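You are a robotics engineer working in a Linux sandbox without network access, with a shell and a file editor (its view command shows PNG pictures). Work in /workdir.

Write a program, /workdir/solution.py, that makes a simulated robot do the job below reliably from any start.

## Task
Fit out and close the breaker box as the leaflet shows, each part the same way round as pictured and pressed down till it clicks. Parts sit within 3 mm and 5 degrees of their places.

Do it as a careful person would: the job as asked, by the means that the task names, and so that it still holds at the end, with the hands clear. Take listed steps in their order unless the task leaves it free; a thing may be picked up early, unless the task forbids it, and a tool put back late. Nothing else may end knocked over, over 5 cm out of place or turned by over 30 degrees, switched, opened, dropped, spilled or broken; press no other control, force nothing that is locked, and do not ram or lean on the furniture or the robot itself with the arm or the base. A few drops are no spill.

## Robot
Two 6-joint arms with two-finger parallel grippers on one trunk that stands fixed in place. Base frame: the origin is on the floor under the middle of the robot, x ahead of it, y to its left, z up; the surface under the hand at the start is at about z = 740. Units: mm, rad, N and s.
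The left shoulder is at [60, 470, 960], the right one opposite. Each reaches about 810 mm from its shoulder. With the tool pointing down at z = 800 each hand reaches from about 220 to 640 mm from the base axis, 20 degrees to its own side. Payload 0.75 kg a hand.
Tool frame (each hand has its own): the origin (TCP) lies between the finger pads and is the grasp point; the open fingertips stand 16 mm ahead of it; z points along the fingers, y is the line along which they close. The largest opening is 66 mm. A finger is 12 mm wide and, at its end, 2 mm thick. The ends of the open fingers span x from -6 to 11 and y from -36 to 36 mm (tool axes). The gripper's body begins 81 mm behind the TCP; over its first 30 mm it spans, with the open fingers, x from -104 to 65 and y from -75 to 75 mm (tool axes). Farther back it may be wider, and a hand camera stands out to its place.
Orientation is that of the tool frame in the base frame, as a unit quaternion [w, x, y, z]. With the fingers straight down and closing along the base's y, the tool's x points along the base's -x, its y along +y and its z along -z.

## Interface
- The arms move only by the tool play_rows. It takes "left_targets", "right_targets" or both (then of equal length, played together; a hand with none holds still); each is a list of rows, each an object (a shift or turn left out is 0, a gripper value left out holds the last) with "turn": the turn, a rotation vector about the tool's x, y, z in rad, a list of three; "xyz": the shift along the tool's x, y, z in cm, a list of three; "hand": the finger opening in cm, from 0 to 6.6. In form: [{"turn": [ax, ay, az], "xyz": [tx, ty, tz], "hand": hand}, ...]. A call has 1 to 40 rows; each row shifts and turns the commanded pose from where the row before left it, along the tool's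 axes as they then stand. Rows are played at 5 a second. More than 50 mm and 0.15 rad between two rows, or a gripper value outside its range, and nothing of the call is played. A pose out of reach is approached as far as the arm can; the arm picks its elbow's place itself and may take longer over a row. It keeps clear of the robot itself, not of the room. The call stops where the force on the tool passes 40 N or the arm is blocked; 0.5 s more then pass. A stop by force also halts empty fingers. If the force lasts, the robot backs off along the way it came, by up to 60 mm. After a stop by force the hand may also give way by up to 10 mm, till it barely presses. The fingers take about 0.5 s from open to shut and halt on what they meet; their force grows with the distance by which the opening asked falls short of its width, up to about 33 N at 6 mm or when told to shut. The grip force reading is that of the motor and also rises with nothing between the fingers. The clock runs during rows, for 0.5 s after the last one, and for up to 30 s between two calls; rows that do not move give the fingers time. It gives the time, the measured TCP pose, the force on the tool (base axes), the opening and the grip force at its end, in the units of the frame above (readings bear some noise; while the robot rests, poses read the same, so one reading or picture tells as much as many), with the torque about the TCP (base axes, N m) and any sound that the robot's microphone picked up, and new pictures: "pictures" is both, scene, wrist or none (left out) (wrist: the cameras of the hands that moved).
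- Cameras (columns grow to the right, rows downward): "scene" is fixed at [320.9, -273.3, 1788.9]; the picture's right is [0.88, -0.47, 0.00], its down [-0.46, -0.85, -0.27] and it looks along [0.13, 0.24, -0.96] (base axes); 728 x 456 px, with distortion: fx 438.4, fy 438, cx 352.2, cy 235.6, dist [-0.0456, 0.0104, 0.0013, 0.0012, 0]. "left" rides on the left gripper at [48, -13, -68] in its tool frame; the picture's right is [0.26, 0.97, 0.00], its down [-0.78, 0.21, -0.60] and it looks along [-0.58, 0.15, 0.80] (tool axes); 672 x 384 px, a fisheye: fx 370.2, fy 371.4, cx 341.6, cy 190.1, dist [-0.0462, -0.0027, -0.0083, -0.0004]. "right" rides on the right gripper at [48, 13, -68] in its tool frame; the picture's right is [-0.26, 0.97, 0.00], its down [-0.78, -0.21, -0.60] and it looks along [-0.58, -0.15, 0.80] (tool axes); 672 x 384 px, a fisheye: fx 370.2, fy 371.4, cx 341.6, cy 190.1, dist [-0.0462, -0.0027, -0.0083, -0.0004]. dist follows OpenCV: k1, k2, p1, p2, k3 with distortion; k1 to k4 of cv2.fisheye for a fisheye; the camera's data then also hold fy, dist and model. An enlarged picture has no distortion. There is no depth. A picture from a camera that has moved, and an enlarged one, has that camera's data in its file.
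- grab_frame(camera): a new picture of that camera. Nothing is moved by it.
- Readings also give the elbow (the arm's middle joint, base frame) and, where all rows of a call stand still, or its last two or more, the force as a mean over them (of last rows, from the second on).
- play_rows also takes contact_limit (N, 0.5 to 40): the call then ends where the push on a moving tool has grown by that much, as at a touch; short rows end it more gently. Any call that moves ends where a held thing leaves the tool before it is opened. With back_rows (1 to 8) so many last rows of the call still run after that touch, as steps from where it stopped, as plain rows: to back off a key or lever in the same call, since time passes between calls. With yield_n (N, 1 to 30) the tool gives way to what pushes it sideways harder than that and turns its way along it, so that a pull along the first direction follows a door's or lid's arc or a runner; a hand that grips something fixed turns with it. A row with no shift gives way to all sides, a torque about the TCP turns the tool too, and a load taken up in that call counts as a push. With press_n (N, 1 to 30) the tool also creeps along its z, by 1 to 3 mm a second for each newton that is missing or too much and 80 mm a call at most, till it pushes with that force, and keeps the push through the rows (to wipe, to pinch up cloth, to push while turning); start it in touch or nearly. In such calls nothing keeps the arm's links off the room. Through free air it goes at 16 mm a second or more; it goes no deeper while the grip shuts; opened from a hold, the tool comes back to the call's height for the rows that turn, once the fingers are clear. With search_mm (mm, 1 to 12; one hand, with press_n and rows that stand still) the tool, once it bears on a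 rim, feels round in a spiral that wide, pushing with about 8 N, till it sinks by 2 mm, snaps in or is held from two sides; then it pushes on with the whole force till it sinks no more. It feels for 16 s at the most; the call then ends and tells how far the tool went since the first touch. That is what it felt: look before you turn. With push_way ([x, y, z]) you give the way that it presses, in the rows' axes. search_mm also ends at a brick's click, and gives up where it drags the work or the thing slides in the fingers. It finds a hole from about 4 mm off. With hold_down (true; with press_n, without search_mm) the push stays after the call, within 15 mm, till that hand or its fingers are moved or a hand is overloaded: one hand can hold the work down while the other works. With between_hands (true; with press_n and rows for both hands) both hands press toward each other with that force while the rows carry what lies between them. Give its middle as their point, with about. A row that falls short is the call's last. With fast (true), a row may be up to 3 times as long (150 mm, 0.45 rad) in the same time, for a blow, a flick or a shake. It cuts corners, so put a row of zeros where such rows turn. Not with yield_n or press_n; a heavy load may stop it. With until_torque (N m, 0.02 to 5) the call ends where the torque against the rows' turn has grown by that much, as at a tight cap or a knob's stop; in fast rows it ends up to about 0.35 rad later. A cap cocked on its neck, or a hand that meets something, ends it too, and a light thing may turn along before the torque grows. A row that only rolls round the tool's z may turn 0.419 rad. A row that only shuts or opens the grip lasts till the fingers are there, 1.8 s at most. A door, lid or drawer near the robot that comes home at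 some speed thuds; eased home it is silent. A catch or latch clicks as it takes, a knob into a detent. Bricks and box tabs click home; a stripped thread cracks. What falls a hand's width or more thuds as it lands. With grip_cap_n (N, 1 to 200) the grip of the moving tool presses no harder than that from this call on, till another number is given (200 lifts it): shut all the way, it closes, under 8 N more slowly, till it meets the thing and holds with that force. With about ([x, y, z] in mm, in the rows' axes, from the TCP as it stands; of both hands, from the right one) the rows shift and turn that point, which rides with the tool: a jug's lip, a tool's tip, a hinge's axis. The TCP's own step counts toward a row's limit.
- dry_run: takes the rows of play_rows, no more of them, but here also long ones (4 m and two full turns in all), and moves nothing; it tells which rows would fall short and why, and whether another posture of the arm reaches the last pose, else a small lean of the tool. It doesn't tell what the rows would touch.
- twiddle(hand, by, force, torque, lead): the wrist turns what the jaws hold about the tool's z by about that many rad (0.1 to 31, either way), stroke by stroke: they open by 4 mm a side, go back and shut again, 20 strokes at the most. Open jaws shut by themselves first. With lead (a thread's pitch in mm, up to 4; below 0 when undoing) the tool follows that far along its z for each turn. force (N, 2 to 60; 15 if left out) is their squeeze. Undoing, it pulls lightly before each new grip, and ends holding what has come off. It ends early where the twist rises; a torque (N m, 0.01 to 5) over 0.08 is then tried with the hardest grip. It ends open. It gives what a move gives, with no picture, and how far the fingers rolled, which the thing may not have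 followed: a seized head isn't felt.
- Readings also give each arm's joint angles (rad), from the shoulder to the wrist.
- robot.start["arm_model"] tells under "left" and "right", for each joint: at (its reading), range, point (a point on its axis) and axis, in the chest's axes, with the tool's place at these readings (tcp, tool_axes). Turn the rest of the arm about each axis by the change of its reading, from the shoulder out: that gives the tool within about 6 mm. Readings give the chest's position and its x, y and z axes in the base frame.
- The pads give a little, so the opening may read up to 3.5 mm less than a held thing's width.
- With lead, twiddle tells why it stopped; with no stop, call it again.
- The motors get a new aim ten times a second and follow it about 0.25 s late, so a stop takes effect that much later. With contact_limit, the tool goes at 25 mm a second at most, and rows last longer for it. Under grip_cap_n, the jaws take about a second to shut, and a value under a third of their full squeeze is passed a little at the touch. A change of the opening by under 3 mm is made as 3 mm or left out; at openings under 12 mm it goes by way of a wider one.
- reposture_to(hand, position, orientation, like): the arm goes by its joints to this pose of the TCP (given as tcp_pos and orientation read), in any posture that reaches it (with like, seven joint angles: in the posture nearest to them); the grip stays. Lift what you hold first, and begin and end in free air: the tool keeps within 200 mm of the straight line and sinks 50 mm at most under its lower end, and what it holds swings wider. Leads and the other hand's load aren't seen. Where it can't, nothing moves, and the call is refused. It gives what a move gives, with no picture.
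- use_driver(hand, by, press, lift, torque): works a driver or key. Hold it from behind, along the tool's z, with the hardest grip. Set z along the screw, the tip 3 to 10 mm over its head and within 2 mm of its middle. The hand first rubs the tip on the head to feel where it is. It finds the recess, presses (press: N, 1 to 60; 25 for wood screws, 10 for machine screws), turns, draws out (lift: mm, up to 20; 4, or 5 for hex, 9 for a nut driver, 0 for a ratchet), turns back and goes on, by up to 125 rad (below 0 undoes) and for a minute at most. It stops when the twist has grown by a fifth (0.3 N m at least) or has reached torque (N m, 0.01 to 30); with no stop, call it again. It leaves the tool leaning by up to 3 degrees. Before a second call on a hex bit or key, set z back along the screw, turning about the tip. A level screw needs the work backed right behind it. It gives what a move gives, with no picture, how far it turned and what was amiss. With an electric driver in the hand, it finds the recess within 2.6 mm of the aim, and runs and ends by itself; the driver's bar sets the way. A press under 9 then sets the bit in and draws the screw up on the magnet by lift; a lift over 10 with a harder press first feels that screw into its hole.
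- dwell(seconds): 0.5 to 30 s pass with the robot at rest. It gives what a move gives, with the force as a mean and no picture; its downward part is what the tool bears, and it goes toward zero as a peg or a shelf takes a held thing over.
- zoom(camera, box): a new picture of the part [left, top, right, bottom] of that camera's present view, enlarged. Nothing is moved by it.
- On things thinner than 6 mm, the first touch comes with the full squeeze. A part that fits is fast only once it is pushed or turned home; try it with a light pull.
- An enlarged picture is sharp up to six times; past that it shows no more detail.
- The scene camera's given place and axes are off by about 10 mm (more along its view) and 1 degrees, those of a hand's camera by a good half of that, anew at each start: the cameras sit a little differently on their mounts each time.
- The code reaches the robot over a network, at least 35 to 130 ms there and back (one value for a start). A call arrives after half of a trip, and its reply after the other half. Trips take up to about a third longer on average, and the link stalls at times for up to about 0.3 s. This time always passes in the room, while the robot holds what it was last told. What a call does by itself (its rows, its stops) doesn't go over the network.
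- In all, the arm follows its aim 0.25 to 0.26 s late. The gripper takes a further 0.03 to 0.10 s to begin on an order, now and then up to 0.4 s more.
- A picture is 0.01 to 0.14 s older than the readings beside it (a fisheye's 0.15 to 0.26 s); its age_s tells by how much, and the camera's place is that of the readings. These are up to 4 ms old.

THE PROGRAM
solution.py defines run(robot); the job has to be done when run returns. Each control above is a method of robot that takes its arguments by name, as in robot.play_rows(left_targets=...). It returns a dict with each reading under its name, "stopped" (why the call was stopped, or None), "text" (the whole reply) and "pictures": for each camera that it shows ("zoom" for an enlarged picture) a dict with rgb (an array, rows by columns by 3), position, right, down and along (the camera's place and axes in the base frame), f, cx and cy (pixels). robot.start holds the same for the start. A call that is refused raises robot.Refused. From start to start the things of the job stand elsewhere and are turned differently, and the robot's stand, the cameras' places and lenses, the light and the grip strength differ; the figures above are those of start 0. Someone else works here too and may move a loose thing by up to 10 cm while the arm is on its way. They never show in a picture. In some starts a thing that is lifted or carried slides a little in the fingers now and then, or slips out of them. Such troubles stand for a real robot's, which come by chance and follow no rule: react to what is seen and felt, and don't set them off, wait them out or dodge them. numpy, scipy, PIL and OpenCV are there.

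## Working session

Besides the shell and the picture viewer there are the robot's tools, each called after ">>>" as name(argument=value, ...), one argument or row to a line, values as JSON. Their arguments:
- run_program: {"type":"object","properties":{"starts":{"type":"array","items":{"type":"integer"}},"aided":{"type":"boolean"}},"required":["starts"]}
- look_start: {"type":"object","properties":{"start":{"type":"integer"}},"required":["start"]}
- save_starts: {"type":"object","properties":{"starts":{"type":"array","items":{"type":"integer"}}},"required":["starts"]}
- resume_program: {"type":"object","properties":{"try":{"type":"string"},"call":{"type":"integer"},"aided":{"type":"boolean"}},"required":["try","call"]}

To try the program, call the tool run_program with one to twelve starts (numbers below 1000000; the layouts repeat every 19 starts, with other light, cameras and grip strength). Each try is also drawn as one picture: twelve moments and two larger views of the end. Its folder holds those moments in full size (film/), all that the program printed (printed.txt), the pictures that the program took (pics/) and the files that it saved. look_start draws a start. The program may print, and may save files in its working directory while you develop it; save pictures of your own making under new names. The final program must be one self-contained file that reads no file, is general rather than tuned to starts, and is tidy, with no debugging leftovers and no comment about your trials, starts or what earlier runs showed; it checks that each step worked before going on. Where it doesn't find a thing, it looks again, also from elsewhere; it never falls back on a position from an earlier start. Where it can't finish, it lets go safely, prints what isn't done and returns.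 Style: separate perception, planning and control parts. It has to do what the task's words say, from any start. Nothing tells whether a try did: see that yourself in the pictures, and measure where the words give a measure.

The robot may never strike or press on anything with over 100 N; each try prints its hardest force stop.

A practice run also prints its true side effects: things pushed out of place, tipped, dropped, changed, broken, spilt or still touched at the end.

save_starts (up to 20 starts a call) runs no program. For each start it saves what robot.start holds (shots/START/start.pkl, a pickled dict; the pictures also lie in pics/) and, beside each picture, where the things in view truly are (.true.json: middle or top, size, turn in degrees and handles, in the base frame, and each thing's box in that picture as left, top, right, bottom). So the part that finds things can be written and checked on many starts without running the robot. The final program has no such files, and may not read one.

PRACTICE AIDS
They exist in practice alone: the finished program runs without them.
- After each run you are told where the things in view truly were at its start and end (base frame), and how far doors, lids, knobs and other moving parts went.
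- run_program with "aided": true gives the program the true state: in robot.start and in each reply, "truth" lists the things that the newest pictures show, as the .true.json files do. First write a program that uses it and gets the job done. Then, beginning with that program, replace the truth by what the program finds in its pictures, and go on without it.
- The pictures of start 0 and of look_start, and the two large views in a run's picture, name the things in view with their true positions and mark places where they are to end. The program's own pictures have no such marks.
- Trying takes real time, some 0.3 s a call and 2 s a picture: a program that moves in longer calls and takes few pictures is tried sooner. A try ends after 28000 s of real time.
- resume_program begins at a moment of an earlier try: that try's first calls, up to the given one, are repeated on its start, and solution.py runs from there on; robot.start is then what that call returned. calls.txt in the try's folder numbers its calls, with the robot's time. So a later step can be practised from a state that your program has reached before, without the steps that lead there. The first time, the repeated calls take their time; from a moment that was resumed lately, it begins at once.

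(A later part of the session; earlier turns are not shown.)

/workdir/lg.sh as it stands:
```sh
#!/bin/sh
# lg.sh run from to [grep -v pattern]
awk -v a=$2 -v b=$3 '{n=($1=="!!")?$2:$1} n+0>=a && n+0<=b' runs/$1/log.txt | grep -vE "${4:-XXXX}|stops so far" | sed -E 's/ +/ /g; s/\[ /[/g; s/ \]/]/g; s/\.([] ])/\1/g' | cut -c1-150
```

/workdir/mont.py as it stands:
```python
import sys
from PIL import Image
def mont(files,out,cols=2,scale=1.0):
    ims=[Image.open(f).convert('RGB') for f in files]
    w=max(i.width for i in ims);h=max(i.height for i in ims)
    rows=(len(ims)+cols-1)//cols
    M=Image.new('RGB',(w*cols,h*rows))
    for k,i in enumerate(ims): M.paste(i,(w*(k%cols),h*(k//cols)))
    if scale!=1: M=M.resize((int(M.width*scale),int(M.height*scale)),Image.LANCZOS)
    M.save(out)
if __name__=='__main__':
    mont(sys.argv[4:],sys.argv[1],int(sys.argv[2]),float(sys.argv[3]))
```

```bash
cd /workdir && grep -m1 survey runs/050_start198/log.txt | cut -c1-30; python3 mont.py tmp/m.png 3 0.9 runs/050_start198/v0{648,662,676,705,734,752}.jpg; cat src/e_search.py | sed -n '/^class Evidence/,$p'
```

```text
38 survey v38 <cover [  70. -2
class Evidence:
    """What a view shows that the known bodies do not account for."""

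    def __init__(self, view, bodies, step=3):
        self.view, self.step, self.grid = view, step, view.grid(step)
        placed = view.placed(bodies)
        hit, depth, facing = view.cast(placed, self.grid.reshape(-1, 2))
        self.depth = np.float32(depth.reshape(self.grid.shape[:2]))
        self.materials = np.array([p[1].material for p in placed] + [WOOD])[hit].reshape(self.depth.shape)
        self.owners = np.array([p[0] for p in placed] + [-1])[hit].reshape(self.depth.shape)
        upright = (facing @ view.camera.world[2, :3] < 0.5).reshape(self.depth.shape) & (self.materials != WOOD)
        self.explained = np.maximum.reduce([self.materials == OTHER, view.likeness(self.materials, self.grid),
                                            upright * view.likeness(SHADE, self.grid)])
        self.maps = {}

    def gain(self, material, blur):
        """For each cell, the worth of covering it with a lit face and with one that may be in shade."""
        if (material, blur) not in self.maps:
            lit = self.view.likeness(material, self.grid) * (1 - 0.5 * self.explained) - 0.15 - 0.35 * self.explained
            shaded = np.maximum(lit, 0.8 * self.view.likeness(SHADE, self.grid) - 0.6)
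            self.maps[material, blur] = [cv2.GaussianBlur(g, (0, 0), blur).ravel() for g in (lit, shaded)]
        return self.maps[material, blur]

    def edges(self, blur):
        """For each of eight directions: how near each cell is to an edge that runs that way."""
        if blur not in self.maps:
            gu, gv = self.view.gradient
            uu, uv, vv = (cv2.blur(cv2.transform(p, np.ones((1, 3))), (self.step | 1,) * 2)[::self.step, ::self.step]
                          [:self.depth.shape[0], :self.depth.shape[1]] for p in (gu * gu, gu * gv, gv * gv))
            layers = []
            for angle in np.arange(8) * np.float32(np.pi / 8):
                across = np.float32(np.sin(angle) ** 2 * uu - np.sin(2 * angle) * uv + np.cos(angle) ** 2 * vv)
                contrast = np.sqrt(np.maximum(6 * across - 5 * (uu + vv), 0))
                layers.append(cv2.GaussianBlur(cv2.dilate(contrast / (contrast + 0.1), disc(blur)), (0, 0), blur))
            self.maps[blur] = np.reshape(layers, (8, -1))
        return self.maps[blur]

    def cells(self, in_camera, points):
        """For each pose and point: its cell in the grid, whether it shows there, and its ray."""
        x, y, z = apply_all(in_camera, points)
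        x, y, (rows, columns) = x / np.maximum(z, 1), y / np.maximum(z, 1), self.depth.shape
        u, v = (np.float32(self.view.f / self.step) * c + np.float32(middle / self.step + 0.5)
                for c, middle in zip((x, y), self.view.centre))
        inside = (u >= 0) & (u < columns) & (v >= 0) & (v < rows)
        cells = (v.astype(np.int32) * columns + u.astype(np.int32)) * inside
        return cells, inside & (z < self.depth.ravel()[cells] + 6), x, y

    def viewpoints(self, shape, poses):
        in_camera = inv(self.view.camera.world) @ poses
        eye = -np.einsum('nji,nj->ni', in_camera[:, :3, :3], in_camera[:, :3, 3]) - shape.middle
        return np.float32(in_camera), eye, (eye @ SIGHT_LINES.T).argmax(1)

    def exposed(self, shape, poses):
        """For each pose and each point of the shape's faces: its cell, and how much of it shows."""
        in_camera, eye, line = self.viewpoints(shape, poses)
        cells, shows, _, _ = self.cells(in_camera, shape.points)
        planes = np.c_[shape.normals, ((shape.middle - shape.points) * shape.normals).sum(1)]
        facing = np.float32(np.c_[eye, np.ones(len(eye))] / np.linalg.norm(eye, axis=1)[:, None]) @ np.float32(planes.T)
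        return cells, shape.exposure[line] * np.maximum(facing, 0) * shows

    def colour_score(self, shape, poses, blur=0.6):
        """How much more of the picture is accounted for if the shape lies in each of the poses."""
        cells, weight = self.exposed(shape, poses)
        materials, layer = np.unique(shape.materials, return_inverse=True)
        gains = np.concatenate([self.gain(m, blur) for m in materials])
        layer = 2 * layer + (poses[:, 2, :3] @ shape.normals.T < 0.5)
        return (weight * gains[layer, cells]).sum(1) / (0.5 + 0.5 * weight.sum(1))

    def edge_score(self, shape, poses, blur):
        in_camera, _, line = self.viewpoints(shape, poses)
        cells, shows, x, y = self.cells(in_camera, shape.edge_points)
        dx, dy, dz = in_camera[:, :3, shape.edge_axes].transpose(1, 0, 2)
        direction = (np.arctan2(dy - y * dz, dx - x * dz) * (8 / np.pi) + 16.5).astype(np.int32) & 7
        return (shape.edge_exposure[line] * np.where(shows, self.edges(blur)[direction, cells], 0.15)).sum(1)

    def score(self, shape, poses, blur=0.6):
        return self.colour_score(shape, poses, blur) + self.edge_score(shape, poses, blur)

    def support(self, part):
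        """The share of the part that shows, and how well its mark, its body and all round it fit in colour."""
        placed, shape = self.view.placed([part]), part.shape
        hit, depth, facing = self.view.cast(placed, self.grid.reshape(-1, 2))
        shows = (hit >= 0) & (depth < self.depth.ravel() + 6)
        if not shows.any():
            return 0, 0, 0, 0
        materials, pixels = np.array([p[1].material for p in placed])[hit[shows]], self.grid.reshape(-1, 2)[shows]
        weight = np.where(facing[shows] @ self.view.camera.world[2, :3] < 0.5, 0.3, 1)
        like = self.view.likeness(materials, pixels)
        groups = [weight * (materials == m) for m in (shape.mark, shape.material)]
        inner, outer = (cv2.dilate(np.uint8(hit >= 0).reshape(self.depth.shape), disc(r)) for r in (3, 6))
        outline = cv2.convexHull(np.float32(self.view.project(apply(part.world, shape.corners))))
        return (min(shows.sum() * self.step ** 2 / cv2.contourArea(outline), 1),
                *[(w @ like + 0.2) / (w.sum() + 0.6) for w in groups],
                (self.explained * (outer - inner)).sum() / ((outer - inner).sum() + 1))

    def leads(self, shape, material, count):
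        """Pixels at which one material of the shape may be, the likeliest first."""
        fresh = 1 - cv2.dilate(self.explained, disc(0.8))
        per_mm = self.view.f / self.step / np.percentile(self.depth, 25)

        def share(of, size):
            return cv2.GaussianBlur(fresh * self.view.likeness(of, self.grid), (0, 0), size * per_mm)

        size = np.sqrt(shape.areas[material] / 4)
        response = share(material, size / 5) - 0.8 * share(material, min(size, 50))
        response *= np.minimum(1, 8 * share(shape.material, shape.radius / 2))
        response *= near_board(self.view.on_plane(self.grid, 20))
        peaks = response >= cv2.dilate(response, disc(np.clip(size / 2, 12, 25) * per_mm))
        peaks &= response > max(0.015, 0.15 * response.max())
        return self.grid[peaks][np.argsort(-response[peaks])[:count]]


def lay_down(shape, poses, heights):
    """The poses lowered onto the relief, and how far (rad) the part could still tip from each."""
    x, y, z = apply_all(poses, shape.skin)
    air = z - heights.ravel()[Relief.cells(x, y)]
    drop = air.min(1, keepdims=True)
    air, x, y = air - drop + 0.3, x - x.mean(1, keepdims=True), y - y.mean(1, keepdims=True)
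    hinges = np.float32(unit(poses[:, :2, :3].transpose(2, 0, 1) + 1e-6)).transpose(0, 2, 1)[..., None]
    slopes = [(c * y - s * x) / air for c, s in (*hinges, (0, 1), (1, 0))]
    prop = np.min([np.minimum(s.max(1), -s.min(1)) for s in slopes], axis=0)
    return shifted(poses, -drop * Z), np.arctan2(1, np.maximum(prop, 1))


def search(shape, evidences, heights, seeds, shift, flat_rounds=0, pivot=None):
    """Lets each seed pose climb to a better score; returns the best few, the best first."""
    rng, pivot = np.random.default_rng(0), shape.middle if pivot is None else pivot
    for stage in range(flat_rounds + 6):
        brood, shrink = np.clip(800 // len(seeds), 8, 60), 0.72 ** stage
        poses = np.repeat(seeds, brood, 0)
        steps = rng.normal(size=(len(poses), 6)) * [shift, shift, 0, 7 * DEG, 7 * DEG, 12 * DEG] * shrink
        steps[::1 if stage < flat_rounds else 2, 3:5] = steps[::brood] = 0
        poses = pose(poses[:, :3] @ np.r_[pivot, 1] + steps[:, :3],
                     Rotation.from_rotvec(steps[:, 3:]).as_matrix() @ poses[:, :3, :3]) @ pose(-pivot)
        poses, tipping = lay_down(shape, poses, heights)
        scores = np.mean([e.score(shape, poses, 1.5 if stage < 3 else 0.6) for e in evidences], 0)
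        scores -= 0.4 * tipping + 0.4 * shape.oddness(poses)
        best = scores.reshape(-1, brood).argmax(1) + brood * np.arange(len(seeds))
        seeds = poses[best[np.argsort(-scores[best])[:max(len(seeds) * 3 // 5, 10)]]]
    return seeds


def guess_poses(shape, material, evidence, heights, pixel):
    """The best score for the shape with that material near a pixel, and the poses that come near it."""
    points, guesses = shape.points[shape.materials == material], []
    centre = points.mean(0)
    for turns, handicap in ((shape.turns, 0), (shape.slants, 0.2)):
        level = 20
        for _ in range(3):
            seeds = pose(evidence.view.on_plane(pixel, level), turns) @ pose(-centre)
            level = lay_down(shape, seeds, heights)[0][:, 2:3] @ np.r_[centre, 1]
        seeds = search(shape, [evidence], heights, seeds, 2 + points.std(0).max() / 3, 2, centre)
        guesses.append((evidence.score(shape, seeds[:1])[0] - handicap, seeds))
        if not 0.4 < guesses[0][0] < 1.1:
            break
    return max(guesses, key=lambda guess: guess[0])


def guess_stands(shape, evidence):
    """Scores and poses for the shape standing between each pair of the board's rails that fits it."""
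    pairs = [pose([x, y, 0], YAWS[::6]) for x, y, gap in STANDS if shape.material == WHITE and 0 < gap - shape.high[1] < 1.2]
    return [(evidence.score(shape, pair).max(), pair) for pair in pairs]


def unlike_poses(shape, poses, count):
    kept = []
    for candidate in poses:
        gaps = [apart(k, shape.nearest(candidate, k)) for k in kept]
        if all(shift > 2 or turn > 6 * DEG for shift, turn in gaps):
            kept.append(candidate)
    return kept[:count]


class Part(Frame):
    def __init__(self, shape, placed):
        super().__init__(placed, None, shape.solids)
        self.shape, self.close_up = shape, None
        self.fit = 0          # how well it fitted the views in which it was found
        self.gripped = None   # its pose in the hand when it was taken
        self.missed = []      # grasps that have failed
        self.refusals = 0     # how often it has gone into its seat without a click
        self.tries = 0        # how often it has been offered to its seat
        self.fast = False     # whether it has withstood a pull
        self.margin = 0.02    # by how much this way round has fitted the views better than the other

    @property
    def middle(self):
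        return apply(self.world, self.shape.middle)

    def rivals(self, finds):
        """Those of some other finds that claim the same place."""
        return [p for p in finds if np.linalg.norm(p.middle - self.middle) < 0.6 * min(p.shape.radius, self.shape.radius)]

    def leeway(self, shift, turn):
        """Covariance of the part's pose from deviations about its middle, along the board's axes."""
        carry = adjoint(inv(self.world) @ pose(self.middle))
        return carry @ spread(shift, turn) @ carry.T


def locate(part, views, others, heights, seeds):
    """Fits a lying part to the views, starting from the seed poses.

    Returns how well it fits, and how well its mark does.
    """
    shape, results = part.shape, []
    evidences = [Evidence(view, others) for view in views]
    if shape.radius < 40:
        rolls = [rot(a * DEG * np.eye(3)[np.argmax(shape.high - shape.low)]) for a in range(30, 360, 30)]
        seeds = np.concatenate([seeds[:5], seeds[0] @ pose(shape.middle, rolls) @ pose(-shape.middle)])
    starts = unlike_poses(shape, search(shape, evidences, heights, seeds, 3.5), 6 if shape.radius < 40 else 3)
    for start in starts + [lay_down(shape, shape.upright(starts[0])[None], heights)[0][0]] * (shape is PLATE):
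        part.local = start
        refine(views, others + [part], [part], {part: (start, part.leeway((2, 2, 0.6), (3, 3, 5)))}, spacing=4)
        edges = agreement(views, others + [part], [part], 4)[0]
        gain = np.mean([e.colour_score(shape, part.local[None])[0] for e in evidences])
        odd = 1.2 * lay_down(shape, start[None], heights)[1] + 0.5 * shape.oddness(part.local[None])
        trace('lead   cand', part.local[2, :3], gain, edges, odd)
        results.append((gain + 3 * edges - odd[0], edges, part.local))
    _, edges, part.local = max(results, key=lambda r: r[0])
    if shape is PLATE and part.local[2, 2] > np.cos(8 * DEG):
        (level,), (tipping,) = lay_down(shape, shape.upright(part.local)[None], heights)
        if tipping < 0.1 and apart(level, part.local)[0] < 2.5:
            part.local = level
    shown, mark, body, surround = np.array([e.support(part) for e in evidences]).T
    trace('  fit', shown, mark, body, surround, edges)
    if shown.max() < 0.15:
        return 0, 0
    return edges * np.sqrt(body[shown >= 0.15].min()) * (0.2 + 0.8 * surround.max()), mark.max()
```

View /workdir/tmp/m.png

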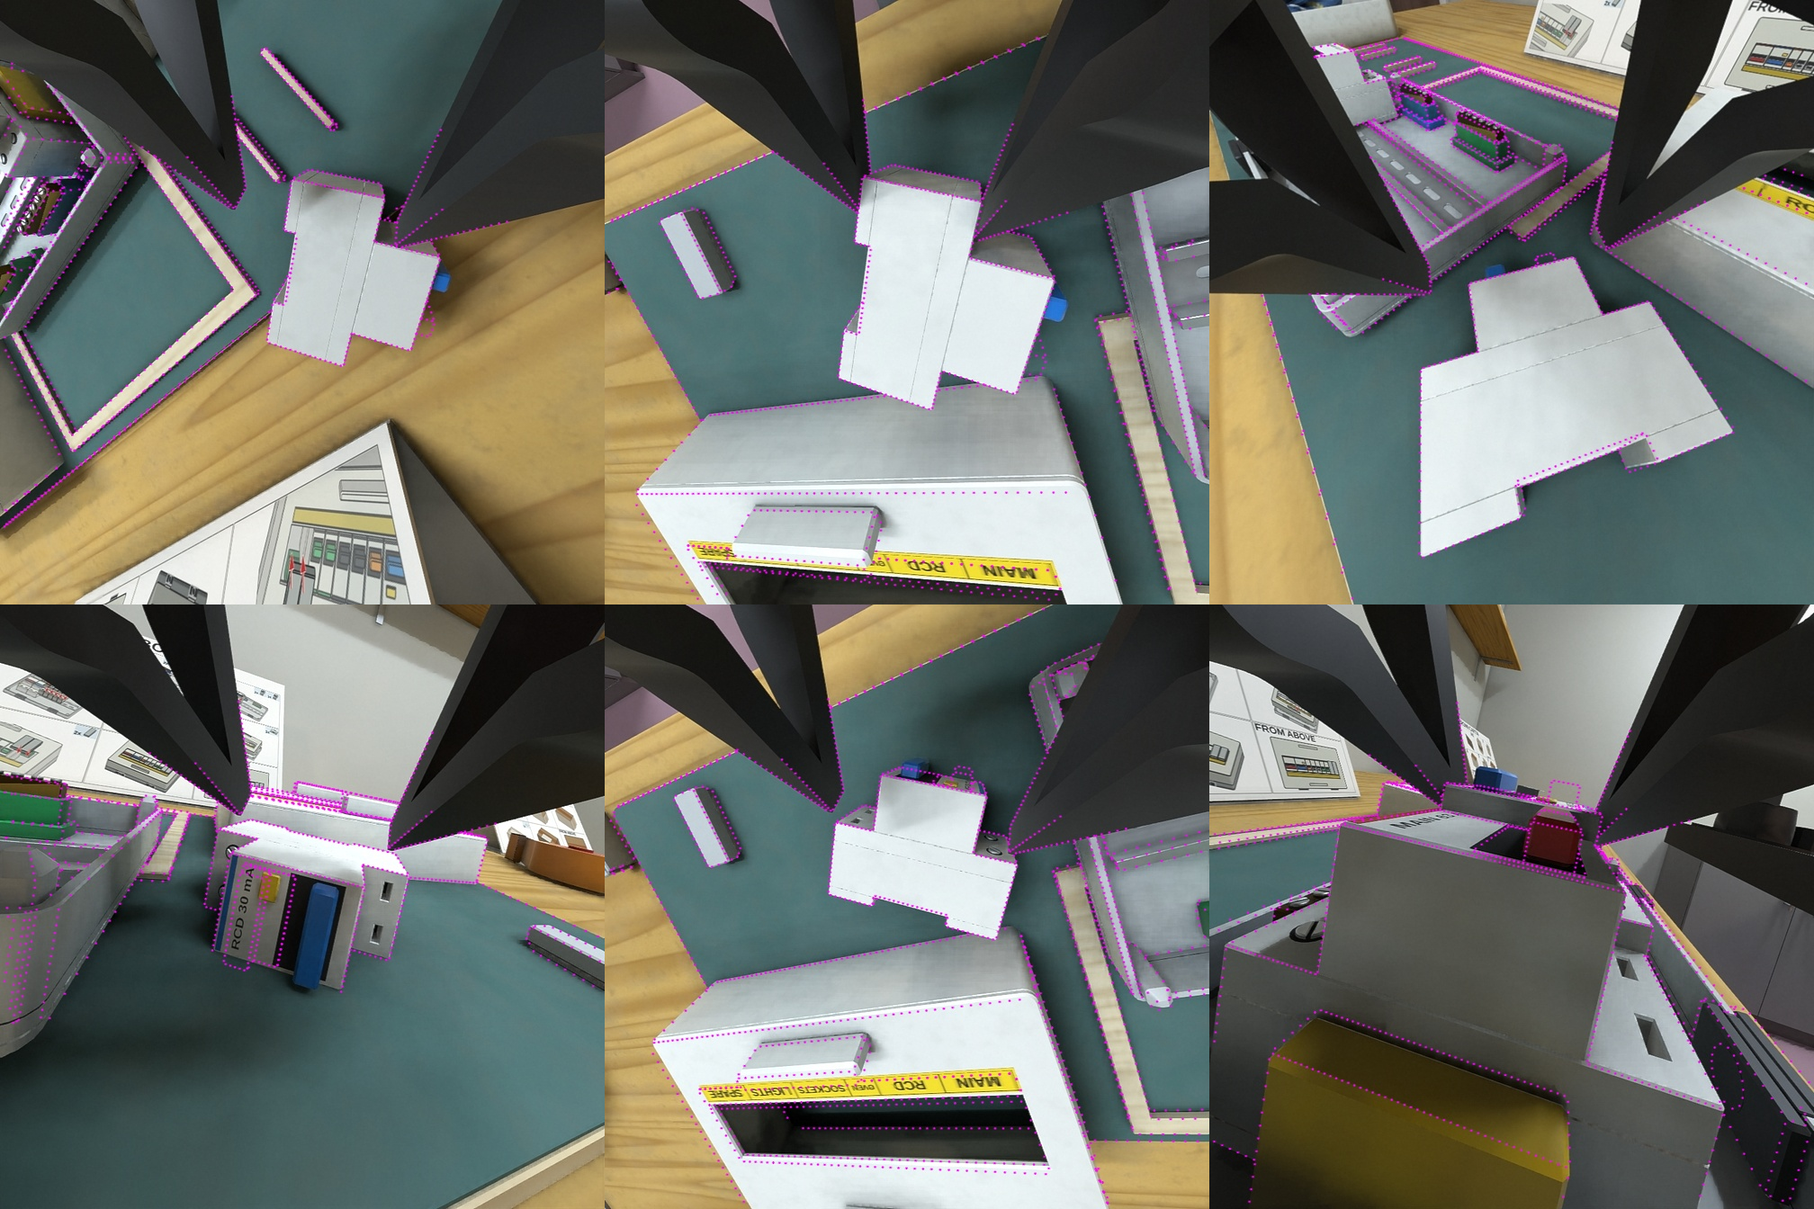

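```bash
cd /workdir && ./lg.sh 050_start196 740 830 "stray|  fit|lower|haul|travel"; ls runs/050_start196/v0[678]*.jpg | tr '\n' ' ' | sed 's/runs.050_start196.//g'; python3 mont.py tmp/m.png 3 0.85 runs/050_start196/v0{683,691,704,713,715,720}.jpg 2>/dev/null || python3 mont.py tmp/m.png 2 1.1 runs/050_start196/v0{683,691,704,713}.jpg
```

```text
745 glance left 0.41 875 [-0.6 1 -0.5] base [55.9 -2.4 0.5] [0.2 0.4 -0.3]
745 dragged <base [56 -2 19] t0> v745
746 base? 0.41 0.39 [0.1 -1.4 0] <base [56 -4 19] t1> v746
750 glance left 0.38 718 [-0.4 0.5 -1.1] base [56 -2.5 0.5] [0.2 0.5 -0.3]
753 at grasp [0.9 -0.6 -0.4] [-1.2 0.2 3.5]
754 gripped 3.00 2.60 [0.1 -0.9 -0.5]
765 glance left 0.40 797 [0.3 0.2 0.3] base [54.8 -1.2 0.2] [0.2 0.5 -0.8]
765 dragged <base [55 -1 19] t1> v765
766 base? 0.40 0.39 [0.1 -1.1 0.1] <base [55 -2 19] t1> v766
770 glance left 0.34 801 [-0.2 0.9 -0.6] base [54.7 -1 0.3] [0.2 0.5 -1]
773 at grasp [-1.1 1.1 0.3] [-8.2 8 3.8]
774 gripped 3.00 2.60 [-0.3 0.3 0.9]
782 glance left 0.40 858 [-0.2 0.8 -0.5] base [55.3 -0.7 0.4] [0.3 0.4 -0.4]
782 dragged <base [55 -1 19] t1> v782
782 SETBACK the base does not go where it should 
789 base? 0.46 0.44 [-0.1 -1.7 0.2] <base [55 -2 19] t1> v789
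797 survey v797 <cover [73 -280 30] t0/0 err [-4.3 3.4 0.3] dy-0> <blankin [-122 -325 6] t0/0 err [3.6 1.3 -0.1] dy2> <blankin [-135 -407 6] t4/0 err 
799 base? 0.46 0.44 [-0.1 -1.7 0.1] <base [55 -2 19] t1> v799
804 glance right 0.39 330 [0.4 0.1 0.4] base [55.3 -0.6 0.4] [0.3 0.4 -0.3]
804 absent <cover [73 -280 30] t0/0 err [-4.3 3.4 0.3] dy-0> v804
804 SETBACK the cover is not where it was 
810 base? 0.46 0.44 [-0.1 -1.7 0.2] <base [55 -2 19] t1> v810
822 survey v822 <blankin [-122 -325 6] t0/0 err [3.6 1.3 -0.1] dy2> <blankin [-135 -407 6] t4/0 err [4.3 0.1 0] dy6> <cover [77 -283 30] t0/0 err [0.2
824 base? 0.46 0.44 [-0.1 -1.7 0.2] <base [55 -2 19] t1> v824
829 glance right 0.54 679 [0.3 0.9 -0.1] base [55 -0.8 0.5] [0.3 0.4 -0.3]
829 lying <cover [77 -283 30] t0/0 err [0.2 0.1 -0.1] dy-0> v829 right 8.00 0.54
v0607.jpg v0612.jpg v0620.jpg v0625.jpg v0631.jpg v0640.jpg v0642.jpg v0652.jpg v0657.jpg v0665.jpg v0670.jpg v0683.jpg v0691.jpg v0704.jpg v0713.jpg v0715.jpg v0745.jpg v0746.jpg v0765.jpg v0766.jpg v0782.jpg v0789.jpg v0797.jpg v0799.jpg v0804.jpg v0810.jpg v0822.jpg v0824.jpg v0829.jpg v0837.jpg v0843.jpg v0881.jpg v0889.jpg v0898.jpg 
```

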